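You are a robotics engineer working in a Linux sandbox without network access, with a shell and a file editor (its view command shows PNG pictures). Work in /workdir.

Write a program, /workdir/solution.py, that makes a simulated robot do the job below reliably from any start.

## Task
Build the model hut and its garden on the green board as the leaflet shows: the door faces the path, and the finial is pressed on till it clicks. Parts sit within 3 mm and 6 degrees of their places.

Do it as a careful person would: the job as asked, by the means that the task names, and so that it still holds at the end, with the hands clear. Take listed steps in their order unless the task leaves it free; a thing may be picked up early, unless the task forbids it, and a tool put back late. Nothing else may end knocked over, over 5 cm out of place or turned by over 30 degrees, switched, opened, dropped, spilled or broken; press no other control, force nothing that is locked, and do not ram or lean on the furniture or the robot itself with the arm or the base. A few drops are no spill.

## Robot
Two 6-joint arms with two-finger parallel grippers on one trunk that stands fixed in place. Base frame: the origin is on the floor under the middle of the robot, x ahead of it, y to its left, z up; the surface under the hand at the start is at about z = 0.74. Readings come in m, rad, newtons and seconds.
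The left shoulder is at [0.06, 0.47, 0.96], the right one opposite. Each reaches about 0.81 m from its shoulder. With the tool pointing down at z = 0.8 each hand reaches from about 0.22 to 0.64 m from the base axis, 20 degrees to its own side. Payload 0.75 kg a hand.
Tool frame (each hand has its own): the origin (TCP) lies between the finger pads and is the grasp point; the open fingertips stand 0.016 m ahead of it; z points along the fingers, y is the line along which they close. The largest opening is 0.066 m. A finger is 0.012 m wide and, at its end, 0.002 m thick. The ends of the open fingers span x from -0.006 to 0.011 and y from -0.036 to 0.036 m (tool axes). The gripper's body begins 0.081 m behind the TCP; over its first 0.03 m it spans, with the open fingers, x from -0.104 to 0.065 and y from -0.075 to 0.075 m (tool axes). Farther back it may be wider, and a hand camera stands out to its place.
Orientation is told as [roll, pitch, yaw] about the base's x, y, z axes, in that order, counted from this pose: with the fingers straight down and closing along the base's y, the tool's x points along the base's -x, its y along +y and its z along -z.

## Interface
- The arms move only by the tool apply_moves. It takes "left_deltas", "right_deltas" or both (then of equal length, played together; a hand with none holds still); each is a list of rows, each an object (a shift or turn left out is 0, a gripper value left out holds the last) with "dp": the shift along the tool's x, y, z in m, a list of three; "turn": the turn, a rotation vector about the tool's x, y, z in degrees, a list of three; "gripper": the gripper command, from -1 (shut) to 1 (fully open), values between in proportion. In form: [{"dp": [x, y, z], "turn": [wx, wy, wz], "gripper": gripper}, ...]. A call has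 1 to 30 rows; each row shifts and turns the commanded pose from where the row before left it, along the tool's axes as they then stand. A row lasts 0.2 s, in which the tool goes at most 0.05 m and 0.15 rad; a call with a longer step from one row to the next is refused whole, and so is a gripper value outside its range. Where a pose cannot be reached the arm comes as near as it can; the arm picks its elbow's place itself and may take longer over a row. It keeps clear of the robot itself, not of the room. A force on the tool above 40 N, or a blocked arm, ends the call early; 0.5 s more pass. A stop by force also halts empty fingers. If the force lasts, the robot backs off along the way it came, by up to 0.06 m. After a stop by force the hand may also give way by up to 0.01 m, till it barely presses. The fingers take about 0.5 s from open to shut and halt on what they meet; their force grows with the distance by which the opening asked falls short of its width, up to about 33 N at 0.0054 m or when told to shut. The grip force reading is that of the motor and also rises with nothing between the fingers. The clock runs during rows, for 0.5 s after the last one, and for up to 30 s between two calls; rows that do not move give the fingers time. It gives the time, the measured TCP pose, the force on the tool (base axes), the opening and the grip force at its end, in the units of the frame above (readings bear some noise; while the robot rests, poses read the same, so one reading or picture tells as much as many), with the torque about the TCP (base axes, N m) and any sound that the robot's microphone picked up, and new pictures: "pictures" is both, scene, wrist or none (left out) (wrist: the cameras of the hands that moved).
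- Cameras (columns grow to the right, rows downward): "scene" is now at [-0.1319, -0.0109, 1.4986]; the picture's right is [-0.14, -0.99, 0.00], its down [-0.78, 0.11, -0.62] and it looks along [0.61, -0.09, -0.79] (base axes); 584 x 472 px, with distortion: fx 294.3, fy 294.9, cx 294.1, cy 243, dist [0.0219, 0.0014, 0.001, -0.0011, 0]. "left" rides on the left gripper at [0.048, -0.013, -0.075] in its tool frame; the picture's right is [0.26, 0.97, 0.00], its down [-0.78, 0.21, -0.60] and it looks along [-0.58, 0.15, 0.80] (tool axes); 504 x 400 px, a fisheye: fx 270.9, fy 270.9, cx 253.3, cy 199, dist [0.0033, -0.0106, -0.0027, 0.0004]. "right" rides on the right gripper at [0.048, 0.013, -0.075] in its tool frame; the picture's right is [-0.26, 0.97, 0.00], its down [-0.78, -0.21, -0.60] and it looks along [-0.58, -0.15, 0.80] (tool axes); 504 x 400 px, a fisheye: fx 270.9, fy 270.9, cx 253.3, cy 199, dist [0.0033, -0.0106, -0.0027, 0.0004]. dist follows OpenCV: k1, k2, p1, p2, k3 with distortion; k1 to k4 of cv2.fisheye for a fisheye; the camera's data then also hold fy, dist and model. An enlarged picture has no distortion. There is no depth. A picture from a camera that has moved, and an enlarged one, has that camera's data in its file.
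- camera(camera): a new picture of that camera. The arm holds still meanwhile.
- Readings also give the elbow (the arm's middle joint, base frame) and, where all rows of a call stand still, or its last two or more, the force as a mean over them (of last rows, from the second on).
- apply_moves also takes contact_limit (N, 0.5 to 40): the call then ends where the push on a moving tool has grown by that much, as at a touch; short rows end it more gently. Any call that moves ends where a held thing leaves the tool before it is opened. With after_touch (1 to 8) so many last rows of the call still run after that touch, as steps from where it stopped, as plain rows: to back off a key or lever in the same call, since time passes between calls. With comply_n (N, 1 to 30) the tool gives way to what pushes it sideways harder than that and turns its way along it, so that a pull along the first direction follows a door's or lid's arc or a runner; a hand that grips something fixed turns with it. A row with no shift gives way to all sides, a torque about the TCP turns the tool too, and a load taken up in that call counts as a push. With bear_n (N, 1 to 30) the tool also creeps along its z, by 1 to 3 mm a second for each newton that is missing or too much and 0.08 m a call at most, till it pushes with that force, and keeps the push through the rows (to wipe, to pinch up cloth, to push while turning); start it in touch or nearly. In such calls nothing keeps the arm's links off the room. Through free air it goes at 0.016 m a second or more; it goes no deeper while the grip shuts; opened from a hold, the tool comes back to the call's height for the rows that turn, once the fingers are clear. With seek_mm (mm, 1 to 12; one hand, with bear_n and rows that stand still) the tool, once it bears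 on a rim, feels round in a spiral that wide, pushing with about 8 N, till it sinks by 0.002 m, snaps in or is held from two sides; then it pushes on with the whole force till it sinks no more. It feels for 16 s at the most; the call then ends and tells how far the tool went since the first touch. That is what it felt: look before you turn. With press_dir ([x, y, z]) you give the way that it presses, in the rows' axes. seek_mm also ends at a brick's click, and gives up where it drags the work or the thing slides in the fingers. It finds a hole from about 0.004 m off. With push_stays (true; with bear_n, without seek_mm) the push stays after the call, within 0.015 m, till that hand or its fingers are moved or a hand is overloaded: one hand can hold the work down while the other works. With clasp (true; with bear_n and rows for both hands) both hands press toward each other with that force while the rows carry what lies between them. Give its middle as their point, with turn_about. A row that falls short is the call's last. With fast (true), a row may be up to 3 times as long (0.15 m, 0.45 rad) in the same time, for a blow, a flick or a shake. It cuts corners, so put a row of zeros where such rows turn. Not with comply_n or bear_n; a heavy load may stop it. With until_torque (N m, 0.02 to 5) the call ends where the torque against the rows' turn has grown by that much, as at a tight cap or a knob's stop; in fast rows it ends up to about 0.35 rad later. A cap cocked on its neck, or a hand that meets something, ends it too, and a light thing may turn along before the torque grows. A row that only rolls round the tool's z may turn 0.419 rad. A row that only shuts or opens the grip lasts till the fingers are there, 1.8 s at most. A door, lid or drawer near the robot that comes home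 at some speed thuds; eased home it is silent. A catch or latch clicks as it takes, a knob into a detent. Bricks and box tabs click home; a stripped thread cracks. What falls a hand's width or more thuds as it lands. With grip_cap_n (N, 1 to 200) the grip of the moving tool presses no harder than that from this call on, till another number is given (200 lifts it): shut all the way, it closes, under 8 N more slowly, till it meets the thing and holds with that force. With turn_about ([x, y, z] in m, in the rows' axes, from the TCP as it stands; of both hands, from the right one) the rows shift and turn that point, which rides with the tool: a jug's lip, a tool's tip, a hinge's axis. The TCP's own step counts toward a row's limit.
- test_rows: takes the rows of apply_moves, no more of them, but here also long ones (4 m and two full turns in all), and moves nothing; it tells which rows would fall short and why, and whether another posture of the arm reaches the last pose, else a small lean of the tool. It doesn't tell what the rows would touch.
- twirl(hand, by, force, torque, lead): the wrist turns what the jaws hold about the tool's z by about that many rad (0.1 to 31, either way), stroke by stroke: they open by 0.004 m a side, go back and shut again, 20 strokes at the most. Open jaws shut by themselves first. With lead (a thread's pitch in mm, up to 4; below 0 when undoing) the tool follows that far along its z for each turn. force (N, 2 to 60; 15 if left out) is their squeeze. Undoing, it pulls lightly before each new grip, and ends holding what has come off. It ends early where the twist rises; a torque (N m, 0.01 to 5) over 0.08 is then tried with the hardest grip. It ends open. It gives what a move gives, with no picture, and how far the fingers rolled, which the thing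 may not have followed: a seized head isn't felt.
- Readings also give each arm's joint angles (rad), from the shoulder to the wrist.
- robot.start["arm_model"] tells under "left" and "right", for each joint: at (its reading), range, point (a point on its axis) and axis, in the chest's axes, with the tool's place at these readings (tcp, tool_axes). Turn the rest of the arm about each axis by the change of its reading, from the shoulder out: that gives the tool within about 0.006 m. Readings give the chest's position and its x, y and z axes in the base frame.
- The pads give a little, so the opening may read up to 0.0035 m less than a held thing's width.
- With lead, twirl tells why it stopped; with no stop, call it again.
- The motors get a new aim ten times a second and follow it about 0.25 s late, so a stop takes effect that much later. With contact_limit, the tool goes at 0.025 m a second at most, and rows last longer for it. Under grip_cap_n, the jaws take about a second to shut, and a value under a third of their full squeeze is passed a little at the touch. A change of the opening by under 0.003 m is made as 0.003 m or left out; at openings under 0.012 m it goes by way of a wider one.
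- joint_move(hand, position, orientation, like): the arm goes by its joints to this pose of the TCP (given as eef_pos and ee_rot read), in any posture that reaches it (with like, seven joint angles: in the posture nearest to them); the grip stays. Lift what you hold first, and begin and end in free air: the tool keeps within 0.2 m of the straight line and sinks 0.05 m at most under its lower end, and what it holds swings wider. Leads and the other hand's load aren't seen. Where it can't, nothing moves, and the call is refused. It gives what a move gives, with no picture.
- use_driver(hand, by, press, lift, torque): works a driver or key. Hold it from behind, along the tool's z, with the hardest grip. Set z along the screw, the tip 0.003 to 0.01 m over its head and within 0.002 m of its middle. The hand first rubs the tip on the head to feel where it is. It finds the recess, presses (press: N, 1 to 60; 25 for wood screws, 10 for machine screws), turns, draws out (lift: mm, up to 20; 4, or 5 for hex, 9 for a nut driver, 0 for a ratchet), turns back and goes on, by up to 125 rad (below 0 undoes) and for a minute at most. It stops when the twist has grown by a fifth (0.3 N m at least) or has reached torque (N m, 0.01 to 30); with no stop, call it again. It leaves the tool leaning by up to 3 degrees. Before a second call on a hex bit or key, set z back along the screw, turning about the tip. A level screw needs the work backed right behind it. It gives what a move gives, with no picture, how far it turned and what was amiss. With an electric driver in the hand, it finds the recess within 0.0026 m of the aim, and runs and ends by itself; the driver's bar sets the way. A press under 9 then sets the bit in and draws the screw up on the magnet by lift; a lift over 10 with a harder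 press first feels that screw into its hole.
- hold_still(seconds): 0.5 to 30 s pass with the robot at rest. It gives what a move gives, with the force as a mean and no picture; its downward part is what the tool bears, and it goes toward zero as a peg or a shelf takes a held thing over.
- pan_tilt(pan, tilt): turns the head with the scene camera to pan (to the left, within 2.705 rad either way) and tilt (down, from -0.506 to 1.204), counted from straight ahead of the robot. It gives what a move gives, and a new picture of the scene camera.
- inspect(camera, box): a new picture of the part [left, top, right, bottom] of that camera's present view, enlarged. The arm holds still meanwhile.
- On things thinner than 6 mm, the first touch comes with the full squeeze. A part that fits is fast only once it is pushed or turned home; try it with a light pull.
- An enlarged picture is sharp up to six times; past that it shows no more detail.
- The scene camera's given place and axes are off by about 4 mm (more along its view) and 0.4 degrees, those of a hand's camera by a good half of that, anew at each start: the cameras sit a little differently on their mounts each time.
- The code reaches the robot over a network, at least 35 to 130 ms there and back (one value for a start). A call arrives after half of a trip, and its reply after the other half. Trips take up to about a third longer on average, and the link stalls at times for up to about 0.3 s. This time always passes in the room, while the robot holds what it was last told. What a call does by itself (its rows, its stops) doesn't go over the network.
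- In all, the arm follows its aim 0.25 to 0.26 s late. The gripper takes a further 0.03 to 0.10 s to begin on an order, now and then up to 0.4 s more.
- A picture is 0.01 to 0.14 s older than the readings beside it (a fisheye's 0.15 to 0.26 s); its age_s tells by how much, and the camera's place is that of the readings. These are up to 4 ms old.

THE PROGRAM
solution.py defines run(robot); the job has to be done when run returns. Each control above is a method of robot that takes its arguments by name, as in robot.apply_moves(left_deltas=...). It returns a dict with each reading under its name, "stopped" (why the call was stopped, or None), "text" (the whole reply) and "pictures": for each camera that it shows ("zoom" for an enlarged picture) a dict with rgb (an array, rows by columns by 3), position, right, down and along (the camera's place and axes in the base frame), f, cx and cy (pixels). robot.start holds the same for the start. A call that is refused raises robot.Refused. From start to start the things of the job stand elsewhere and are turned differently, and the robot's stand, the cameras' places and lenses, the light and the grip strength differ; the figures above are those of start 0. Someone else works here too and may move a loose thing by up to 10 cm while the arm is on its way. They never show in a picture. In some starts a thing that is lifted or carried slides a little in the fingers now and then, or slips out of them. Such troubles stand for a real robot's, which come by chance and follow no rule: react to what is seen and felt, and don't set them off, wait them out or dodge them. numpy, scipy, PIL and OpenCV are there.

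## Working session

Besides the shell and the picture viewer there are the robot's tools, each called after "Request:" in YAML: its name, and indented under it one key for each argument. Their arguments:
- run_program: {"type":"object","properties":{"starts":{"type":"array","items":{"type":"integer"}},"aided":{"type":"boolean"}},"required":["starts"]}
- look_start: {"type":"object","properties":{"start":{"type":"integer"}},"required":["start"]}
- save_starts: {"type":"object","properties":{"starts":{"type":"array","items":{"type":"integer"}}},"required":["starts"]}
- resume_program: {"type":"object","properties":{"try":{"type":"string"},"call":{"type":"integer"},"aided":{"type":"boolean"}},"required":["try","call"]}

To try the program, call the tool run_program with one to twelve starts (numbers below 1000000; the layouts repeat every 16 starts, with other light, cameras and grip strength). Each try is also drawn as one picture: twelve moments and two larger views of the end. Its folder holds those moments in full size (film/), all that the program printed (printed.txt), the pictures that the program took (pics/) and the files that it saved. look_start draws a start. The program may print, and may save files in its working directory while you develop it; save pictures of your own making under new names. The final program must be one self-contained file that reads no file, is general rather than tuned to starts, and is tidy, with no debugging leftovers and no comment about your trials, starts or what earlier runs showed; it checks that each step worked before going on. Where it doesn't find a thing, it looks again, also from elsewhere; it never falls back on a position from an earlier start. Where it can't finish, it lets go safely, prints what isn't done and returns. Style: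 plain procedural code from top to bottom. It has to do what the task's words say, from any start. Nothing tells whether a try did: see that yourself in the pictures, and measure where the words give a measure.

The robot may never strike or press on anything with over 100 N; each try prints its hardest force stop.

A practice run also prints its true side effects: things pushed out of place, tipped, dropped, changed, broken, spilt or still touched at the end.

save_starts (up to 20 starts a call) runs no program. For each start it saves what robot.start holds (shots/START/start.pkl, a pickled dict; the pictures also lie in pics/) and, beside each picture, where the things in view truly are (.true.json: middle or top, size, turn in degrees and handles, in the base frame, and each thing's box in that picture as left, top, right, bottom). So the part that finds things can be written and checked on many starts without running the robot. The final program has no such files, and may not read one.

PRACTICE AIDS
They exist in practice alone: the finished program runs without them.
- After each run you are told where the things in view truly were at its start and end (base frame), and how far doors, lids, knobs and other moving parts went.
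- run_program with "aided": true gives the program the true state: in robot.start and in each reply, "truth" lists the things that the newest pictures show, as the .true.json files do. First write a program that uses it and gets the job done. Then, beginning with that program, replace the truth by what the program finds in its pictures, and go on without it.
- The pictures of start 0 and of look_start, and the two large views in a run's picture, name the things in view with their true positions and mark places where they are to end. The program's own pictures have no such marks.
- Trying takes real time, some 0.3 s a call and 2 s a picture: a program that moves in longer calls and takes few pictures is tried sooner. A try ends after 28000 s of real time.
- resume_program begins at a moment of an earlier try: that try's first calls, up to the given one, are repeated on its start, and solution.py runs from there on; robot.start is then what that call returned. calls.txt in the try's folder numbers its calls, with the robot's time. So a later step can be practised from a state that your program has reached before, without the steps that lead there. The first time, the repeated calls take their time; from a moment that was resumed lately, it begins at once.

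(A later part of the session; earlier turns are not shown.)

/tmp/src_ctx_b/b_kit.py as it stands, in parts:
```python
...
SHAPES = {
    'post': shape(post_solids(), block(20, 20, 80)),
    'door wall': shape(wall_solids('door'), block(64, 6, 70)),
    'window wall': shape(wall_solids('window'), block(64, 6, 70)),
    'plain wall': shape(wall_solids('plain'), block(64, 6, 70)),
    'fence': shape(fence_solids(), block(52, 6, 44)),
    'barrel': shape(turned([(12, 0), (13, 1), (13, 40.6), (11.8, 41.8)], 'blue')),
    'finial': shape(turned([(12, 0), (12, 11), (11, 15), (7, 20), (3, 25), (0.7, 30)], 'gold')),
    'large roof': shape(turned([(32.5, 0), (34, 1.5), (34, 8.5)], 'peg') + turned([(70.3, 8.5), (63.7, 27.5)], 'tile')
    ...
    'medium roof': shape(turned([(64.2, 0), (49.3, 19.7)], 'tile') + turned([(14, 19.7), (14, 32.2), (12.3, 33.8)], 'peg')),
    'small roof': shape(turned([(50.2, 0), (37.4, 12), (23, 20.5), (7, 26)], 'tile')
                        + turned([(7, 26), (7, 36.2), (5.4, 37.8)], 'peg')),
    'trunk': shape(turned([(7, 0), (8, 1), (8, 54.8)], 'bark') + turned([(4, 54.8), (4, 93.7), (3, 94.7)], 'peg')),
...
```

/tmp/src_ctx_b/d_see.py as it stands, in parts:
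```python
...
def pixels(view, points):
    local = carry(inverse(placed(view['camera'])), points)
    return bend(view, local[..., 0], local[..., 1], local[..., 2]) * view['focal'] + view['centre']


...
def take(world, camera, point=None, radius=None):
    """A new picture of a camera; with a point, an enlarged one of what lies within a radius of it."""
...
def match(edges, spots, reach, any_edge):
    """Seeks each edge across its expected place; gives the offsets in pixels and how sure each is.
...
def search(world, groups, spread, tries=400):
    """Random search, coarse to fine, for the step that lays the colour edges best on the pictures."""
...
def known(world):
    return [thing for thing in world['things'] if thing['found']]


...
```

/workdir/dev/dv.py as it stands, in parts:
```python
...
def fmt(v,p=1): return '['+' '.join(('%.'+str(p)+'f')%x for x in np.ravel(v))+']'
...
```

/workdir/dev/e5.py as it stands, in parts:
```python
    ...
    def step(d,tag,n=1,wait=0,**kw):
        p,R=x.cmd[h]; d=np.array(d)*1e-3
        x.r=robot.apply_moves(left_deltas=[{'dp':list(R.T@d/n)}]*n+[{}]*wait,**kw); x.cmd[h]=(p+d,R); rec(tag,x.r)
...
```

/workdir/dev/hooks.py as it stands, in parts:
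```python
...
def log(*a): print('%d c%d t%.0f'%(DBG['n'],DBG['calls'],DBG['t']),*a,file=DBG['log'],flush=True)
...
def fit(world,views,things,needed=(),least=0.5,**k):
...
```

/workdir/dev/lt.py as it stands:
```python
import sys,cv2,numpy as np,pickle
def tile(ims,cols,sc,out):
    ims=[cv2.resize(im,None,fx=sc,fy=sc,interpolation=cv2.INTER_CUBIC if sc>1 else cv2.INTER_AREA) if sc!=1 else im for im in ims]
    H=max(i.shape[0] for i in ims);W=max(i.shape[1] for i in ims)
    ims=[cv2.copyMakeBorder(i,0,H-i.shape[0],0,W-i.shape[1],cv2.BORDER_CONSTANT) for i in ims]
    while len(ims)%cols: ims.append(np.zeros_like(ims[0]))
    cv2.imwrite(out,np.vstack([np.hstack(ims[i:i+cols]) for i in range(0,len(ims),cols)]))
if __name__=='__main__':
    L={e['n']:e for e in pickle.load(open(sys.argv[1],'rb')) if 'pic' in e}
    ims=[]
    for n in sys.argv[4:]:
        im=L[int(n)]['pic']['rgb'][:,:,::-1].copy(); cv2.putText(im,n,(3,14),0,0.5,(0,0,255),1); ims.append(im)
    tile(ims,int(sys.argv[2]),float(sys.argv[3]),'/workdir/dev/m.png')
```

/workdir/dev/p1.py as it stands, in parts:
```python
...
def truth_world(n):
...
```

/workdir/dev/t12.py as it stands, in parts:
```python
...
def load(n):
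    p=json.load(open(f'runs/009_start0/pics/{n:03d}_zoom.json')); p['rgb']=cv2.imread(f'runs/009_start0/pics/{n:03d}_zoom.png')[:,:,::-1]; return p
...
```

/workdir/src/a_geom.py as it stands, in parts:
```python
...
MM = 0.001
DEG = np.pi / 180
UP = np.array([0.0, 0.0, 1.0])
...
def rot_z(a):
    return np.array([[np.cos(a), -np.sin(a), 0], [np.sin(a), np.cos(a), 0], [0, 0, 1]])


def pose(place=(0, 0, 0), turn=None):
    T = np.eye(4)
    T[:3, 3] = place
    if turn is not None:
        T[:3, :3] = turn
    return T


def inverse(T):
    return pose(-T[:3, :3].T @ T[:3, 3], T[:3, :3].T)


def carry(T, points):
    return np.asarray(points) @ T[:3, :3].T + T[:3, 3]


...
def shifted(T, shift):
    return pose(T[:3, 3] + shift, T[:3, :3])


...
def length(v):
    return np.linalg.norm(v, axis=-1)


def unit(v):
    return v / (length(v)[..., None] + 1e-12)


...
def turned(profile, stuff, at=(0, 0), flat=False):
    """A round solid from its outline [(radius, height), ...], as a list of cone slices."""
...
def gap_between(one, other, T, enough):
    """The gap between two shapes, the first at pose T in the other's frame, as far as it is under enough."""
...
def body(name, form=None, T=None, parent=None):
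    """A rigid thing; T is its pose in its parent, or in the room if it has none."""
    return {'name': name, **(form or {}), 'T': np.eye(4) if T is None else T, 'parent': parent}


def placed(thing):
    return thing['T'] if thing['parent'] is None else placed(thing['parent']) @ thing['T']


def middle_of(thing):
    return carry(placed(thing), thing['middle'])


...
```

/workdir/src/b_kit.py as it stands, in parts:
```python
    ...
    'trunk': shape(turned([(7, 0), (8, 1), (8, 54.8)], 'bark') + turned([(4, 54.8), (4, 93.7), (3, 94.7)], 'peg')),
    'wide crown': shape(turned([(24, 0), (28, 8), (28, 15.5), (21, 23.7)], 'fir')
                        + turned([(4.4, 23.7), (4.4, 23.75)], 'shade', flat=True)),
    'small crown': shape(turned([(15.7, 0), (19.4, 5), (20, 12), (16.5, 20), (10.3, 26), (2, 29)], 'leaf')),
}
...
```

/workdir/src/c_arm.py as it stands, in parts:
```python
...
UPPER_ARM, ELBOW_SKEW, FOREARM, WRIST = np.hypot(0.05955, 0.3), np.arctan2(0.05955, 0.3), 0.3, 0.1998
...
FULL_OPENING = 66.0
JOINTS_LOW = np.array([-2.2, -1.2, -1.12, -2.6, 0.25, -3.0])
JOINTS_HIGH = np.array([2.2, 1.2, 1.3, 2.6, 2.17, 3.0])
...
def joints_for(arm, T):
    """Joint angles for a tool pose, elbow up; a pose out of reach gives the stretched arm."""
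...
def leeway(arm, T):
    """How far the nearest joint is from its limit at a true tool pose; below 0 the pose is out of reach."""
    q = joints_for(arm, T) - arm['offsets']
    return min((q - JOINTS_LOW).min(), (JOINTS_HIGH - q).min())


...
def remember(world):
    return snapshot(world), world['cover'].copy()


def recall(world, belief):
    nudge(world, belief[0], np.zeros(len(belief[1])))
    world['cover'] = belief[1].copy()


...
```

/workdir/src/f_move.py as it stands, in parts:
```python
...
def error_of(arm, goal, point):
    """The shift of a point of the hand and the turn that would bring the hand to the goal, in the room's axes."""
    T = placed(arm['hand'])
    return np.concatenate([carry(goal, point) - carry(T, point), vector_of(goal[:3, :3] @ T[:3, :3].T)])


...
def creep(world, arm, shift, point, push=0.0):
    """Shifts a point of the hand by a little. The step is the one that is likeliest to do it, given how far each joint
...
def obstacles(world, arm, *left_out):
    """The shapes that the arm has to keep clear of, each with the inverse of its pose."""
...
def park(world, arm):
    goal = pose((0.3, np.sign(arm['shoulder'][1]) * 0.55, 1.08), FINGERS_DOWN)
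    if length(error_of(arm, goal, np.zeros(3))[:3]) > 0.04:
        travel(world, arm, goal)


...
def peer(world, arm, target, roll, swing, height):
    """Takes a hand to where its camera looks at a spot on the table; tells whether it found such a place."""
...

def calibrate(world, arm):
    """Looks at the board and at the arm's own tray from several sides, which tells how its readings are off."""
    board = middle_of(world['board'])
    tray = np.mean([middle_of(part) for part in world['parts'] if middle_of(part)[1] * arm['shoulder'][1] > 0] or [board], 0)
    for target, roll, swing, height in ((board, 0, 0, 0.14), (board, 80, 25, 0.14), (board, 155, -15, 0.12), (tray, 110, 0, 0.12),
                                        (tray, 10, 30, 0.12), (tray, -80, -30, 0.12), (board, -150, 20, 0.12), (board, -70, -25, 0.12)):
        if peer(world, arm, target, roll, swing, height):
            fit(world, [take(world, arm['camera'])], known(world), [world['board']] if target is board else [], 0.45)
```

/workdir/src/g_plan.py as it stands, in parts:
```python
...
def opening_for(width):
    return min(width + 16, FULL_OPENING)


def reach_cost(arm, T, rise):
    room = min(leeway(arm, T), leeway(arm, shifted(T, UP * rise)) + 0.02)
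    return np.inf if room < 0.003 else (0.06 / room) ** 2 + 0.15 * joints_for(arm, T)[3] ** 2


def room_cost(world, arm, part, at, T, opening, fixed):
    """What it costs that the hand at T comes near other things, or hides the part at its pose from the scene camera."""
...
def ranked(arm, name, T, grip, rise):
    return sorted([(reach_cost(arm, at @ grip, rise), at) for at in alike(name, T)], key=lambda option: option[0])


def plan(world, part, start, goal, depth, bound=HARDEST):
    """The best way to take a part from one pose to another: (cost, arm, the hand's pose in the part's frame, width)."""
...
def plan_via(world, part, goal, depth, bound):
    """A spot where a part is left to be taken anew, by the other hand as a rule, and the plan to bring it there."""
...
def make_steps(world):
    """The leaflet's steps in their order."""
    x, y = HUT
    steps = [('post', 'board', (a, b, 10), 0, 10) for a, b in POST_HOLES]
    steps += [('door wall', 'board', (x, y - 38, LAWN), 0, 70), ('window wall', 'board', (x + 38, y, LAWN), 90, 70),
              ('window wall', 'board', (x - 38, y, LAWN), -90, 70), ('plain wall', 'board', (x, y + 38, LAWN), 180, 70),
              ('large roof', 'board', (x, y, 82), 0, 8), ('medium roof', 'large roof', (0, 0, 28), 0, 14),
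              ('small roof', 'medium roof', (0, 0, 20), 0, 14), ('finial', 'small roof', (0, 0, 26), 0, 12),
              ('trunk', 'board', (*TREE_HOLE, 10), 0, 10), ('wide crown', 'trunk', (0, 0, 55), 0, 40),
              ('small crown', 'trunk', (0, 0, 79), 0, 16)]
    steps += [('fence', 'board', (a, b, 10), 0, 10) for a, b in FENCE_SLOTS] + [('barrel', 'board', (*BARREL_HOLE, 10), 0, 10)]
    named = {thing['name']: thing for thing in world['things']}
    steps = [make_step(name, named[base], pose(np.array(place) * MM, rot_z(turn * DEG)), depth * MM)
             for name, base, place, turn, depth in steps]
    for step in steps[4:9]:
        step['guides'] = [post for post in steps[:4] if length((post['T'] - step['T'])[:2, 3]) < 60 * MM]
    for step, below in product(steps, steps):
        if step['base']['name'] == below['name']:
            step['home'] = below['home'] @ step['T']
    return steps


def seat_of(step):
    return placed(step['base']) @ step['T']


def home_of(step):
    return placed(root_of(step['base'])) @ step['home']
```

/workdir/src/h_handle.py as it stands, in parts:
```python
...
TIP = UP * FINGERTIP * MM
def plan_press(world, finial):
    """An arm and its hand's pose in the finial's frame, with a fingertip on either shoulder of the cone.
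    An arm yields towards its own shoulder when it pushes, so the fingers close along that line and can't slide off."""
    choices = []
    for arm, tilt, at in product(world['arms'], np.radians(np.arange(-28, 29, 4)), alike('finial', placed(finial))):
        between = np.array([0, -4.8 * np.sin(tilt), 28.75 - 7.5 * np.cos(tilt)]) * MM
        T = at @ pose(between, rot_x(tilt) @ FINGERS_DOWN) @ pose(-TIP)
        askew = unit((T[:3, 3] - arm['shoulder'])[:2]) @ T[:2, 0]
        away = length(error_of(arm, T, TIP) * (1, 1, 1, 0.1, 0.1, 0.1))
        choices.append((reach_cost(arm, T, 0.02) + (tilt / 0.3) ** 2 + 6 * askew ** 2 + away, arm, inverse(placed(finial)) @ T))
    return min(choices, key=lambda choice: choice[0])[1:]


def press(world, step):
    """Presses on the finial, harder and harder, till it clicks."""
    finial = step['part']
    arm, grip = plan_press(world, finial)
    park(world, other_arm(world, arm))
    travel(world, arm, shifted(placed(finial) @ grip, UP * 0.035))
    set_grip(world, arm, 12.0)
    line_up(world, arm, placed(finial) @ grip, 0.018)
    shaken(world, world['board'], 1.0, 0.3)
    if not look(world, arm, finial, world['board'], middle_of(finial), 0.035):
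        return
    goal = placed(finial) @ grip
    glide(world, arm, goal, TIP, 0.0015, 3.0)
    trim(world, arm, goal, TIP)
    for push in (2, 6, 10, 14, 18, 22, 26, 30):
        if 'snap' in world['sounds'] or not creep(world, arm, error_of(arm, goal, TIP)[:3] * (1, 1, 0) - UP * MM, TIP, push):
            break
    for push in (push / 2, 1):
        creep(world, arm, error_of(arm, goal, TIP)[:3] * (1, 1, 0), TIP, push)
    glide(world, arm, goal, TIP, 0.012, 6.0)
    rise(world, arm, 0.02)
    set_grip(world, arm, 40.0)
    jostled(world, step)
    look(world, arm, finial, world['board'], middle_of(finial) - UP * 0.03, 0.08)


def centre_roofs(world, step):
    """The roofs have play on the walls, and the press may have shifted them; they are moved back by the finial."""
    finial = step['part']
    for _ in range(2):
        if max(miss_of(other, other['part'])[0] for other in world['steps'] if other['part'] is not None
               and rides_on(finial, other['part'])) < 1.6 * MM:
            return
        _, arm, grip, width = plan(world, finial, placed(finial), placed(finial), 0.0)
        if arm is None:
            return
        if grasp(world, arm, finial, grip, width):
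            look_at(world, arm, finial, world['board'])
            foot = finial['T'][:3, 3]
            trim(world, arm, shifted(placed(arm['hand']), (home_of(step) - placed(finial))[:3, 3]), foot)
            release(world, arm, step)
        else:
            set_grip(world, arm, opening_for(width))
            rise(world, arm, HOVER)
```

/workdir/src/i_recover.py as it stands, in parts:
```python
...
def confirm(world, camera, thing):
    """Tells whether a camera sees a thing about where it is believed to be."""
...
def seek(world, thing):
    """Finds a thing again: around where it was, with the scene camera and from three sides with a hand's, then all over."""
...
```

View /workdir/dev/m.png

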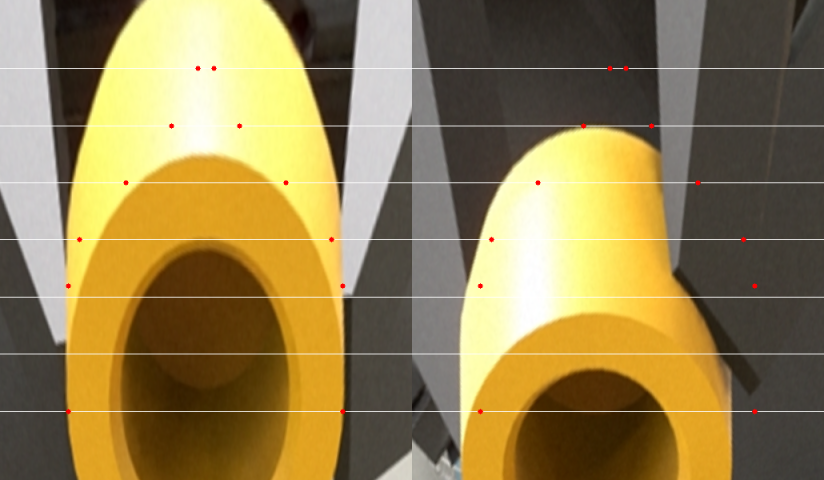

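```bash
cd /workdir; cat > dev/prof.py <<'E'
exec(open('/workdir/dev/dv.py').read())
name=sys.argv[1]; prof=eval(sys.argv[2]); free=eval(sys.argv[3])   # prof: list of (stuff,[(r,z)..]); free: flat indices (2k: r, 2k+1: z)
packs=[]
for f in sorted(glob.glob('runs/02[12]*/k*.pkl')):
    w,views,things,needed,least=pickle.load(open(f,'rb'))
    if len(views)==3 and any(t['name']==name for t in needed) and (not packs or packs[-1][0][:16]!=f[:16] or int(f[-7:-4])-int(packs[-1][0][-7:-4])>2): packs.append((f,))
packs=packs[:14]; print(len(packs))
flat=np.array([p for _,pr in prof for p in pr],float); G=globals(); keep={}
_ae=all_edges
def all_edges(*a):
    keep['g']=_ae(*a); return keep['g']
for it in range(4):
    solids=[]; k=0; seg=[]
    for st,pr in prof:
        solids+=turned(flat[k:k+len(pr)],st); seg+=[(k+i,k+i+1) for i in range(len(pr)-1)]; k+=len(pr)
    A=[];b=[];W=[];sh=[]
    for n,(f,) in enumerate(packs):
        w,views,things,needed,least=pickle.load(open(f,'rb'))
        for v in views: v['rgb']=v['rgb'].astype(np.float32); v['log']=np.log(cv2.GaussianBlur(v['rgb'],(0,0),0.7)+10)
        for t in w['things']:
            if t['name'] in SHAPES: t['solids']=SHAPES[t['name']]['solids']
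        part=[t for t in needed if t['name']==name][0]; part['solids']=solids
        fit(w,views,things); sh.append(part['share']); T=placed(part)
        for e in keep['g']:
            idx=[i for i,t in enumerate(e['things']) if t is part]
            if not idx: continue
            m=e['owner']==idx[0]; L=e['local'][m]; ac=e['across'][m]; P=carry(T,L); sp=pixels(e['view'],P)
            miss,like=match({**e,'across':ac,'change':e['change'][m],'coloured':e['coloured'][m],'grain':e['grain'][m]},sp,2.5,0.3) if m.any() else (None,None)
            if miss is None: continue
            g=lambda d:((pixels(e['view'],carry(T,L+d*1e-5))-sp)*ac).sum(1)/1e-2
            rad=unit(L*(1,1,0)); gr,gz=g(rad),g(UP+0*L); rz=np.column_stack([length(L[:,:2]),L[:,2]])*1e3
            row=np.zeros((len(L),flat.size+5*len(packs)))
            for j,p in enumerate(rz):
                best=min(((lambda t:(length(flat[a]+t*(flat[c]-flat[a])-p),a,c,t))(np.clip((p-flat[a])@(flat[c]-flat[a])/((flat[c]-flat[a])**2).sum(),0,1)) for a,c in seg))
                _,a,c,t=best; row[j,2*a]+=gr[j]*(1-t); row[j,2*c]+=gr[j]*t; row[j,2*a+1]+=gz[j]*(1-t); row[j,2*c+1]+=gz[j]*t
            o=flat.size+5*n
            for q,ax in enumerate(np.eye(3)): row[:,o+q]=g(ax+0*L)
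            for q,ax in enumerate(np.eye(3)[:2]): row[:,o+3+q]=g(np.cross(ax,L))*17.45
            gr_=e['grain'][m]; A.append(row/gr_[:,None]); b.append(miss/gr_); W.append(like*e['coloured'][m])
    A,b,W=np.concatenate(A),np.concatenate(b),np.concatenate(W)
    prior=np.concatenate([np.full(flat.size,1e-3),np.tile([.7,.7,.7,1,1],len(packs))]); prior[free]=1.0
    x=np.zeros(len(prior))
    for sc in (2,1.3,0.9,0.7):
        wt=W/(1+((b-A@x)/sc)**2)**1.5; x=np.linalg.solve(A.T@(A*wt[:,None])+np.diag(prior**-2),A.T@(wt*b))
    print('share %.2f'%np.mean(sh),fmt(sh,2)); flat=flat+x[:flat.size].reshape(-1,2); print('  ',[tuple(float(c) for c in p) for p in flat.round(1)])
E
export OMP_NUM_THREADS=1
(python3 dev/prof.py finial "[('gold',[(12,0),(12,11),(11,15),(7,20),(3,25),(1.2,28.5),(0.4,30)])]" "[0,2,3,4,6,8,10,13]" > /tmp/a.txt 2>&1 &
python3 dev/prof.py "small roof" "[('tile',[(50.2,0),(37.4,12),(23,20.5),(7,26)]),('peg',[(7,26),(7,36.2),(5.4,37.8)])]" "[0,2,3,4,5,7,8,9,10,11,12,13]" > /tmp/b.txt 2>&1; wait); cat /tmp/a.txt /tmp/b.txt
```

```text
9
share 0.60 [0.52 0.21 0.63 0.66 0.67 0.67 0.64 0.63 0.76]
   [(12.0, -0.0), (11.9, 11.1), (11.1, 15.0), (6.6, 20.0), (4.1, 25.0), (1.6, 28.5), (0.4, 29.0)]
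share 0.70 [0.75 0.23 0.86 0.81 0.81 0.76 0.81 0.77 0.48]
   [(11.9, 0.0), (11.9, 11.2), (11.1, 15.0), (5.9, 20.0), (4.1, 25.0), (1.5, 28.5), (0.4, 29.0)]
share 0.73 [0.70 0.24 0.87 0.83 0.85 0.79 0.84 0.74 0.73]
   [(11.9, 0.0), (11.9, 11.3), (11.1, 15.0), (5.7, 20.0), (4.0, 25.0), (1.5, 28.5), (0.4, 29.0)]
share 0.74 [0.66 0.23 0.86 0.82 0.84 0.81 0.86 0.75 0.81]
   [(11.9, 0.0), (11.9, 11.4), (11.1, 15.0), (5.7, 20.0), (4.0, 25.0), (1.5, 28.5), (0.4, 29.0)]
8
share 0.59 [0.78 0.55 0.37 0.55 0.68 0.72 0.49 0.59]
   [(50.7, -0.0), (37.7, 12.3), (23.0, 20.5), (7.0, 26.0), (6.9, 24.3), (7.1, 36.2), (5.4, 37.8)]
share 0.75 [0.80 0.78 0.57 0.78 0.83 0.69 0.72 0.88]
   [(51.0, -0.0), (37.8, 12.4), (23.0, 20.5), (7.0, 26.0), (7.0, 24.3), (7.0, 36.2), (5.4, 37.8)]
share 0.69 [0.70 0.63 0.65 0.73 0.80 0.69 0.75 0.58]
   [(51.3, -0.0), (38.0, 12.7), (23.0, 20.5), (7.0, 26.0), (7.0, 24.3), (7.0, 36.2), (5.4, 37.8)]
share 0.65 [0.55 0.59 0.70 0.73 0.80 0.68 0.71 0.48]
   [(51.4, -0.0), (38.2, 12.8), (23.0, 20.5), (7.0, 26.0), (7.0, 24.3), (7.0, 36.3), (5.4, 37.8)]
```

```bash
cd /workdir; python3 - <<'E'
def sub(path,a,b):
    s=open(path).read(); assert s.count(a)==1,(path,a,s.count(a)); open(path,'w').write(s.replace(a,b))
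sub('src/b_kit.py',"[(12, 0), (12, 11), (11, 15), (7, 20), (3, 25), (0.7, 30)]","[(12, 0), (11.9, 11.4), (11.1, 15), (6, 20), (4, 25), (1.5, 28.5), (0.4, 29.2)]")
sub('src/b_kit.py',"(23, 20.5), (7, 26)], 'tile')","(23, 20.5), (7, 24.3)], 'tile')")
sub('src/b_kit.py',"[(7, 26), (7, 36.2)","[(7, 24.3), (7, 36.2)")
sub('src/g_plan.py',"(0, 0, 26), 0, 12)","(0, 0, 24.3), 0, 13.5)")
sub('src/h_handle.py',"28.75 - 7.5","28.0 - 7.5")
E
export OMP_NUM_THREADS=1; sed -i 's/for it in range(4)/for it in range(3)/' dev/prof.py
(python3 dev/prof.py "wide crown" "[('fir',[(24,0),(28,8),(28,15.5),(21,23.7)])]" "[0,2,3,4,5,6,7]" > /tmp/a.txt 2>&1 ;python3 dev/prof.py "medium roof" "[('tile',[(64.2,0),(49.3,19.7)]),('peg',[(14,19.7),(14,32.2),(12.3,33.8)])]" "[0,2,3,4,5,6,7,8,9]" >> /tmp/a.txt 2>&1) &
(python3 dev/prof.py "small crown" "[('leaf',[(15.7,0),(19.4,5),(20,12),(16.5,20),(10.3,26),(2,29)])]" "[0,2,3,4,6,8,9,11]" > /tmp/b.txt 2>&1;python3 dev/prof.py "trunk" "[('bark',[(7,0),(8,1),(8,54.8)]),('peg',[(4,54.8),(4,93.7),(3,94.7)])]" "[2,4,5,6,7,8,9,10,11]" >> /tmp/b.txt 2>&1); wait; cat /tmp/a.txt /tmp/b.txt | cut -c1-150
python3 - <<'E'
import glob,re,collections,numpy as np
D=collections.defaultdict(list)
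for f in glob.glob('/workdir/runs/022*/log.txt'):
    for l in open(f):
        if ' fit ' in l and 'True' in l:
            for n,s in re.findall(r'(?:s|\]) ([a-z ]+) (\d\.\d\d)/\d+ \[',l): D[n].append(float(s))
for n,v in D.items(): print(n,len(v),np.percentile(v,[2,10,50]).round(2))
E
```

```text
2
share 0.75 [0.75 0.75]
   [(23.7, 0.0), (27.6, 7.6), (28.1, 15.2), (21.0, 23.7)]
share 0.81 [0.81 0.81]
   [(23.6, 0.0), (27.2, 6.7), (28.1, 15.2), (21.0, 23.8)]
share 0.83 [0.81 0.85]
   [(23.5, 0.0), (27.0, 5.9), (28.1, 15.3), (21.0, 23.8)]
6
share 0.56 [0.81 0.74 0.19 0.82 0.75 0.02]
   [(64.4, 0.0), (50.3, 18.6), (14.0, 19.4), (14.2, 32.0), (12.2, 33.6)]
share 0.59 [0.87 0.77 0.25 0.84 0.81 0.02]
   [(64.4, 0.0), (50.9, 18.0), (13.9, 19.3), (14.3, 31.8), (12.1, 33.6)]
share 0.59 [0.90 0.81 0.15 0.83 0.82 0.02]
   [(64.3, 0.0), (51.2, 17.6), (13.9, 19.3), (14.3, 31.7), (12.1, 33.6)]
6
share 0.63 [0.76 0.51 0.56 0.76 0.57 0.59]
   [(16.5, -0.0), (19.9, 4.2), (20.2, 12.0), (16.2, 20.0), (10.9, 25.7), (2.0, 29.0)]
share 0.78 [0.76 0.64 0.80 0.80 0.87 0.82]
   [(16.8, -0.0), (20.0, 3.9), (20.2, 12.0), (15.9, 20.0), (11.6, 25.0), (2.0, 29.0)]
share 0.79 [0.79 0.57 0.83 0.81 0.87 0.84]
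   [(17.1, -0.0), (20.0, 3.7), (20.2, 12.0), (15.8, 20.0), (12.2, 24.4), (2.0, 29.0)]
5
share 0.34 [0.25 0.26 0.62 0.24 0.31]
   [(7.0, 0.0), (8.0, 1.0), (7.9, 54.8), (4.0, 54.8), (4.0, 94.0), (2.8, 94.4)]
share 0.34 [0.26 0.26 0.63 0.27 0.29]
   [(7.0, 0.0), (8.1, 1.0), (7.8, 54.8), (4.1, 54.8), (4.0, 93.9), (2.8, 94.4)]
share 0.34 [0.25 0.25 0.63 0.29 0.30]
   [(7.0, 0.0), (8.1, 1.0), (7.7, 54.8), (4.2, 54.8), (4.0, 93.9), (2.8, 94.4)]
board 803 [0.82 0.85 0.91]
rack 10 [0.92 0.92 0.93]
tray 18 [0.81 0.86 0.92]
leaflet 10 [0.5  0.52 0.68]
post 312 [0.78 0.83 0.92]
door wall 88 [0.65 0.72 0.79]
window wall 176 [0.7  0.75 0.85]
plain wall 72 [0.75 0.8  0.86]
large roof 117 [0.66 0.74 0.8 ]
medium roof 103 [0.73 0.77 0.84]
small roof 138 [0.62 0.68 0.84]
finial 249 [0.61 0.65 0.72]
trunk 158 [0.66 0.72 0.95]
wide crown 146 [0.66 0.69 0.74]
small crown 157 [0.55 0.63 0.74]
fence 273 [0.73 0.86 0.94]
barrel 126 [0.82 0.86 0.94]
```

```bash
cd /workdir; grep -H "trunk 0.[2345]" runs/022*/log.txt | cut -c6-190 | head -8; grep -h "^15[89] \|^16[01] " runs/022_start55/log.txt | grep -v " cr " | cut -c1-160 | head -20
```

```text
158 c898 t1341 fit ['r', 'r', 's'] True 0.1s small crown 0.71/185 [0.0 -0.1 0.0][0.0 -0.0 0.0] |
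159 c898 t1341 fit ['r', 'r', 's'] True 0.2s small crown 0.70/187 [-0.0 -0.2 0.2][0.1 -0.2 0.0] |
160 c898 t1341 fit ['r', 'r', 's'] True 0.2s small crown 0.77/185 [0.3 -0.1 0.3][0.6 -2.0 -0.1] |
160 c903 t1350 < grasp True w37.6 [0.2 0.0 -0.2][0.0 -0.6 -0.0]
160 c903 t1350 > lift 
161 c909 t1355 fit ['r', 'r', 's'] True 0.2s small crown 0.68/134 [-1.1 -0.8 -0.2][-0.1 0.1 0.0] |
```

```bash
cd /workdir; cat > /tmp/q.py <<'E'
exec(open('/workdir/dev/dv.py').read())
for f in ('022_start55/w889.pkl','022_start60/w805.pkl'):
    w=pickle.load(open('runs/'+f,'rb')); st=[s for s in w['steps'] if s['part'] is None][0]; part=[p for p in w['parts'] if p['name']==st['name']][0]
    c,arm,G,width=plan(w,part,placed(part),seat_of(st),st['depth']); print(c,arm['name'],np.arcsin(G[2,0])/DEG)
    for cost,at in ranked(arm,part['name'],seat_of(st),G,st['depth']+0.02)[:4]:
        T=at@G; print(' reach %.1f'%cost,'lee %.3f %.3f'%(leeway(arm,T),leeway(arm,shifted(T,UP*(st['depth']+0.02)))),'room',room_cost(w,arm,part,at,T,opening_for(width),obstacles(w,arm,part)),fmt(joints_for(arm,T)-arm['offsets'],2))
    print(plan_via(w,part,seat_of(st),st['depth'],c-0.5)[0] is not None)
print(w['arms'][0].keys())
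st=pickle.load(open('shots/0/start.pkl','rb')); print([j['range'] for j in st['arm_model']['left']['joints']] if 'joints' in st['arm_model']['left'] else st['arm_model']['left']['range'])
E
python3 /tmp/q.py
```

```text
0.9674253738497318 right -11.999999999999986
 reach 0.3 lee 0.192 0.087 room 0.5173166979952015 [0.69 1.01 -0.93 -0.07 1.25 0.15]
 reach 0.3 lee 0.190 0.084 room 0.7495572744424109 [0.67 1.01 -0.93 -0.01 1.25 -0.14]
 reach 1.8 lee 0.146 0.025 room 0.6409877680424264 [0.70 1.03 -0.97 -0.13 1.29 0.44]
 reach 3.5 lee 0.137 0.012 room 0.9634956600664598 [0.65 1.03 -0.98 0.05 1.29 -0.43]
False
8.454992314358577 right -54.00000000000005
 reach 5.9 lee 0.025 0.067 room 0.8729483466312434 [0.72 1.17 -0.80 -0.15 0.27 0.12]
 reach inf lee -0.259 -0.259 room 0.37243430414432355 [0.50 1.45 -1.38 0.91 1.26 -1.45]
 reach inf lee -0.259 -0.259 room 2.1803638231751394 [0.49 1.44 -1.38 0.93 1.49 -1.62]
 reach inf lee -0.259 -0.259 room inf [0.49 1.44 -1.38 0.91 1.70 -1.76]
False
dict_keys(['name', 'T', 'parent', 'shoulder', 'read', 'offsets', 'lead', 'opening', 'palm', 'holds', 'q', 'slot', 'hand', 'camera', 'force', 'width'])
[[-3.05433, 3.05433], [-1.81514, 1.22173], [0.0, 0.0], [0.03491, 3.10669], [-3.05433, 3.05433], [-1.8326, 2.19911], [-3.05433, 3.05433]]
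```

```bash
cd /workdir; cat > /tmp/q.py <<'E'
exec(open('/workdir/dev/dv.py').read())
import re
for d in sorted(glob.glob('runs/022*')):
    L=open(d+'/log.txt').read(); seg=L[L.index('> press'):L.index('< press')]
    c0=int(re.findall(r'c(\d+) t\d+ DUMP finial',L)[-1]); w0=pickle.load(open(d+'/w%d.pkl'%c0,'rb'))
    side='left' if re.search(r"fit \['l'",seg) else 'right'; arm=w0['arms'][side=='right']
    out=unit((home_of(w0['steps'][11])[:3,3]-arm['shoulder'])*(1,1,0)); tan=np.cross(UP,out)
    txt=''
    for l in seg.split('\n'):
        m=re.search(r'cr \[(.*?)\] \(([\d.]+),\) +left \[(.*?)\].*F \[(.*?)\]',l)
        if m: e=-np.array(m.group(3).split(),float); txt+=' %s:%.1f/%.1f(%s)'%(m.group(2)[:2].strip('.'),e@out,e@tan,m.group(4).split()[2])
        if 'heard: snap' in l: txt+=' *'
    before=(placed(w0['steps'][10]['part'])-home_of(w0['steps'][10]))[:3,3]*1e3
    i=L.index('< press'); fin=re.findall(r'finial \S+ \[(.*?)\]',seg)[-1]; f=placed(w0['board'])[:3,:3]@np.array(fin.split(),float)
    print(d[-2:],side[0],'before %.1f/%.1f'%(before@out,before@tan),txt,'after %.1f/%.1f'%(f@out,f@tan))
E
python3 /tmp/q.py
```

```text
48 r before 0.2/0.2  2:-0.5/-0.0(4) 6:-0.4/0.0(-1) 10:-1.5/0.0(12) 14:-1.8/0.2(15) * 18:-3.3/0.5(19) 11:-1.3/0.3(16) 1:-2.1/-0.0(-2) after -1.5/0.5
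49 l before -0.1/0.4  2:-0.4/-0.6(4) 6:-0.1/-0.4(2) 10:-0.1/-0.2(11) 14:-0.1/-0.2(9) * 18:-1.4/-0.4(15) 11:-0.5/-0.3(10) 1:1.3/2.2(-3) after -0.6/0.2
51 l before 0.5/0.1  2:-0.5/-0.0(3) * 6:-1.5/-0.7(5) 5:-1.1/-0.3(2) 1:-0.1/0.3(6) after -0.7/-0.5
52 l before -0.3/-0.2  2:-0.1/0.6(4) 6:-0.1/0.3(0) 10:-1.1/0.2(12) 14:-1.1/-0.2(15) 18:-1.3/0.1(18) * 22:-1.5/0.1(23) 13:-0.5/0.2(12) 1:1.8/-2.4(-4) after -0.6/-0.2
53 l before -0.7/1.0  2:0.2/0.1(-0) 6:-0.6/0.1(6) 10:-1.4/0.3(12) 14:-2.1/0.4(15) * 18:-3.2/0.4(19) 11:-1.4/0.4(13) 1:0.1/-2.8(-3) after -1.5/0.3
55 l before -0.3/0.6  2:-1.1/-0.1(3) 6:-0.9/-0.3(8) 10:-0.9/-0.3(2) 14:-2.0/0.2(16) * 18:-3.0/0.4(20) 11:-2.0/0.4(13) 1:-0.5/0.1(-4) after -0.6/0.7
57 r before 0.5/0.1  2:-0.5/-0.3(4) 6:-0.1/-0.2(7) 10:0.1/-0.1(7) 14:-0.3/0.0(15) 18:-1.4/-0.2(16) 22:-1.2/-0.2(15) * 26:-0.6/-0.4(27) 15:-0.3/-0.4(14) 1:1.2/1.7(-2) after 0.1/0.5
59 l before 1.2/0.7  2:0.2/-0.2(-1) 6:-1.3/-0.3(7) 10:-0.8/-0.2(6) 14:-1.3/-0.1(16) * 18:-1.9/0.2(18) 11:-1.7/0.1(18) 1:0.5/0.3(-2) after 0.9/0.6
60 l before 0.4/-0.3  2:-0.6/0.3(4) 6:-1.0/0.1(4) 10:-1.3/-0.0(1) 14:-1.8/0.2(15) * 18:-2.9/0.4(20) 11:-2.4/0.5(20) 1:-1.6/0.2(1) after -1.9/-0.6
61 r before -0.2/-0.3  2:-0.2/0.1(4) 6:-0.8/0.2(7) 10:-2.3/-0.1(7) 14:-0.6/0.0(15) 18:-0.7/0.0(17) 22:-0.6/0.0(16) * 26:-0.6/-0.0(28) 15:-0.8/0.1(11) 1:3.7/-0.1(3) after -2.0/0.2
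```

```bash
cd /workdir; python3 - <<'E'
def sub(path,a,b):
    s=open(path).read(); assert s.count(a)==1,(path,a,s.count(a)); open(path,'w').write(s.replace(a,b))
sub('src/c_arm.py','''    """How far the nearest joint is from its limit at a true tool pose; below 0 the pose is out of reach."""
    q = joints_for(arm, T) - arm['offsets']
    return min((q - JOINTS_LOW).min(), (JOINTS_HIGH - q).min())
''','''    """By what angle a true tool pose may change before a joint is at its limit or the arm is stretched."""
    q = joints_for(arm, T) - arm['offsets']
    slack = STRETCH - length(T[:3, 3] - T[:3, 2] * WRIST - arm['shoulder'])
    return min((q - JOINTS_LOW).min(), (JOINTS_HIGH - q).min(), slack / WRIST)
''')
sub('src/c_arm.py',"JOINTS_LOW = np.array([-2.2, -1.2, -1.12,","STRETCH = 0.602\nJOINTS_LOW = np.array([-2.2, -1.2, -1.5,")
sub('src/g_plan.py',"np.inf if room < 0.003 else (0.06 / room) ** 2","np.inf if room < -0.012 else (0.05 / max(room, 0.005)) ** 2")
sub('src/h_handle.py','''    for push in (2, 6, 10, 14, 18, 22, 26, 30):
        if 'snap' in world['sounds'] or not creep(world, arm, error_of(arm, goal, TIP)[:3] * (1, 1, 0) - UP * MM, TIP, push):
            break
    for push in (push / 2, 1):
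        creep(world, arm, error_of(arm, goal, TIP)[:3] * (1, 1, 0), TIP, push)
''','''    outward = unit((goal[:3, 3] - arm['shoulder']) * (1, 1, 0))
    for push in (2, 6, 10, 14, 18, 22, 26, 30):
        shift = error_of(arm, goal, TIP)[:3] * (1, 1, 0) + outward * 0.08 * push * MM - UP * MM
        if not creep(world, arm, shift, TIP, push) or 'snap' in world['sounds']:
            break
    creep(world, arm, error_of(arm, goal, TIP)[:3] * (1, 1, 0), TIP, push / 3)
''')
sub('src/h_handle.py',"< 1.6 * MM:\n            return","< 2 * MM:\n            return")
sub('src/h_handle.py',"(home_of(step) - placed(finial))[:3, 3]), foot)","1.3 * (home_of(step) - placed(finial))[:3, 3]), foot)")
sub('src/b_kit.py',"[(15.7, 0), (19.4, 5), (20, 12), (16.5, 20), (10.3, 26), (2, 29)]","[(16.8, 0), (20, 3.9), (20.2, 12), (15.9, 20), (11.6, 25), (2, 29)]")
sub('src/b_kit.py',"[(24, 0), (28, 8), (28, 15.5), (21, 23.7)]","[(23.6, 0), (27.3, 6.7), (28.1, 15.2), (21, 23.7)]")
s=open('src/f_move.py').read(); i=s.index('def calibrate'); open('src/f_move.py','w').write(s[:i].rstrip('\n')+'\n')
open('src/j_board.py','w').write('''

# ---------------------------------------------------------------- getting ready

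def calibrate(world, arm):
    """Looks at the board and at the arm's own tray from several sides, which tells how its readings are off.
    If the board has been moved meanwhile, the pictures don't agree, and it begins again."""
    board = world['board']
    own = [middle_of(part) for part in world['parts'] if middle_of(part)[1] * arm['shoulder'][1] > 0]
    for _ in range(3):
        start, lawn = remember(world), middle_of(board)
        tray = np.mean(own or [lawn], 0)
        for target, roll, swing, height in ((lawn, 0, 0, 0.14), (lawn, 80, 25, 0.14), (lawn, 155, -15, 0.12), (tray, 110, 0, 0.12),
                                            (tray, 10, 30, 0.12), (tray, -80, -30, 0.12), (lawn, -150, 20, 0.12), (lawn, -70, -25, 0.12)):
            if peer(world, arm, target, roll, swing, height):
                fit(world, [take(world, arm['camera'])], known(world), [board] if target is lawn else [], 0.45)
        park(world, arm)
        if confirm(world, world['head'], board):
            return
        recall(world, start)
        if not seek(world, board):
            return


def imagined(name, form, T):
    return {**body(name, form, T), 'found': True}


def hardship(world, T, index, bound):
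    """What it would cost to set in the part of a step if the board lay at T."""
    built = [imagined(step['name'], SHAPES[step['name']], T @ step['home']) for step in world['steps'][:index + 1]]
    scene = {**world, 'things': [world['leaflet'], imagined('board', world['board'], T)] + world['trays'] + built}
    return plan(scene, built[-1], built[-1]['T'], built[-1]['T'], world['steps'][index]['depth'], bound)[0]
''')
E
cat > dev/p3.py <<'E'
exec(open('/workdir/dev/p1.py').read().split("if __name__")[0])
for n in map(int,sys.argv[1:]):
    w=truth_world(n); w['steps']=make_steps(w); B=placed(w['board']); t=time.time()
    c=[hardship(w,B,k,40) for k in range(19)]
    print(n,'%.0fs'%(time.time()-t),fmt(c),flush=True)
    if max(c)>6:
        order=np.argsort(c)[::-1]; res=[]
        others=[(x,inverse(placed(x))) for x in w['trays']+[w['leaflet']]]
        for turn in (-25,-12,0,12,25):
            row=''
            for d in [(0,0)]+[tuple(rot_z(a*DEG)[:2,0]*0.044) for a in (90,135,180,225,270)]:
                T=pose(B[:3,3]+(*d,0),rot_z(turn*DEG)@B[:3,:3])
                gap=min(gap_between(w['board'],f,b@T,0.05) for f,b in others)
                if gap<0.004: row+='    -  '; continue
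                worst=0
                for k in order[:7]:
                    worst=max(worst,hardship(w,T,k,20))
                    if worst>=20: break
                row+=' %5.1f '%worst
            print('   turn %3d'%turn,row,'%.0fs'%(time.time()-t),flush=True)
E
export OMP_NUM_THREADS=1; (timeout 560 python3 dev/p3.py 10 7 0 1 2 3 4 5 > /tmp/a.txt 2>&1 &  timeout 560 python3 dev/p3.py 15 8 6 9 11 12 13 14 > /tmp/b.txt 2>&1; wait); cat /tmp/a.txt /tmp/b.txt
```

```text
10 8s [0.5 0.3 1.2 0.4 0.9 0.6 0.6 0.6 0.8 1.0 0.9 1.4 1.1 1.3 1.3 0.7 40.0 40.0 40.0]
   turn -25    5.0   20.0    3.9    2.4    2.5    4.5  31s
   turn -12   20.0     -    20.0    7.2    3.2     -   42s
   turn   0   20.0     -      -    20.0     -      -   43s
   turn  12   20.0     -      -    20.0     -      -   45s
   turn  25   20.0     -      -    20.0     -      -   47s
7 7s [0.7 1.6 1.2 10.4 0.9 3.2 1.6 3.1 1.1 1.4 1.2 2.1 1.2 0.8 1.5 1.2 1.1 0.5 1.4]
   turn -25    2.7     -      -     1.8     -      -   11s
   turn -12    7.7     -      -     2.2    2.5     -   17s
   turn   0   10.4     -     2.4    1.9     -      -   24s
   turn  12    3.0     -      -     2.1     -      -   28s
   turn  25    2.4     -      -     1.8     -      -   32s
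0 12s [0.6 1.0 0.7 0.9 0.5 1.2 0.8 1.3 1.0 1.2 0.9 1.6 0.4 0.4 0.5 1.5 1.4 0.7 1.7]
1 9s [0.3 0.3 0.9 0.8 0.9 0.6 0.6 0.7 0.5 0.7 0.5 0.8 2.8 2.7 2.2 1.7 1.6 1.0 2.0]
2 12s [0.3 0.5 0.5 0.8 0.5 0.3 0.4 0.5 0.4 0.5 0.4 0.6 1.0 0.8 1.5 1.4 1.3 0.9 1.5]
3 14s [0.5 0.7 0.3 0.6 0.6 0.7 0.3 0.6 0.5 0.7 0.5 0.8 0.2 0.2 0.4 1.7 1.6 0.8 2.0]
4 10s [0.3 0.5 0.5 1.0 0.5 0.5 0.5 0.6 0.5 0.6 0.5 0.7 0.9 0.6 1.2 1.5 1.3 0.9 1.5]
5 14s [0.9 1.4 0.5 0.8 1.0 0.5 1.0 1.6 0.9 1.1 0.9 1.6 1.1 0.4 0.5 1.1 1.0 0.6 1.8]
15 7s [0.5 0.2 0.8 0.4 0.3 0.4 0.5 0.3 0.3 0.5 0.3 0.6 1.4 1.6 1.5 1.2 40.0 40.0 40.0]
   turn -25   20.0     -    20.0   20.0   20.0     -   10s
   turn -12   20.0   20.0   20.0   20.0   20.0   20.0  14s
   turn   0   20.0   20.0   20.0   20.0   20.0     -   17s
   turn  12   20.0     -      -    20.0     -      -   19s
   turn  25   20.0     -      -    20.0     -      -   21s
8 10s [0.4 0.2 0.7 0.3 0.8 0.4 0.6 0.3 0.3 0.4 0.3 0.6 1.1 1.3 1.0 1.6 1.6 7.6 3.4]
   turn -25   14.7     -      -     2.1     -      -   21s
   turn -12    2.9     -     3.7    1.9    2.0     -   46s
   turn   0    7.6   20.0    3.6    2.5     -      -   67s
   turn  12   20.0     -    14.2    3.8     -      -   84s
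   turn  25     -      -      -      -      -      -   84s
6 13s [0.9 1.5 0.6 0.8 0.7 0.7 1.3 1.6 1.0 1.3 1.0 1.8 0.8 0.4 0.5 1.4 1.3 0.9 1.9]
9 10s [0.2 0.2 0.2 0.3 0.2 0.5 0.5 0.3 0.4 0.5 0.2 0.6 1.3 1.4 1.3 1.8 0.8 0.3 0.7]
11 14s [1.1 0.3 0.5 0.2 0.9 0.6 0.8 0.5 0.9 1.1 0.8 1.5 0.8 0.3 0.5 1.1 0.7 0.9 1.7]
12 6s [0.3 0.6 0.5 1.3 0.4 0.9 0.7 0.8 0.5 0.7 0.6 0.8 2.3 2.7 2.8 1.2 1.3 0.7 1.9]
13 13s [0.6 0.9 0.3 0.5 0.5 0.5 0.8 0.6 0.5 0.6 0.4 0.7 0.2 0.2 0.4 1.5 1.5 0.9 1.9]
14 15s [0.2 0.2 0.3 0.5 0.6 0.5 0.2 0.5 0.3 0.4 0.2 0.5 0.7 0.8 1.0 1.7 1.5 0.9 1.8]
```

```bash
cd /workdir; ls; wc -l src/*.py dev/hooks.py; cat dev/mk.sh
```

```text
__pycache__
dev
pics
runs
shots
solution.py
src
src_old
start0
  209 src/a_geom.py
  119 src/b_kit.py
  214 src/c_arm.py
  400 src/d_see.py
  130 src/e_find.py
  198 src/f_move.py
  168 src/g_plan.py
  328 src/h_handle.py
   75 src/i_recover.py
   33 src/j_board.py
   77 src/z_run.py
   99 dev/hooks.py
 2050 total
#!/bin/bash
# mk.sh [experiment file]: sources + hooks + experiment
cd /workdir; cat src/[a-z]_*.py dev/hooks.py $1 > solution.py; python3 -m py_compile solution.py
```

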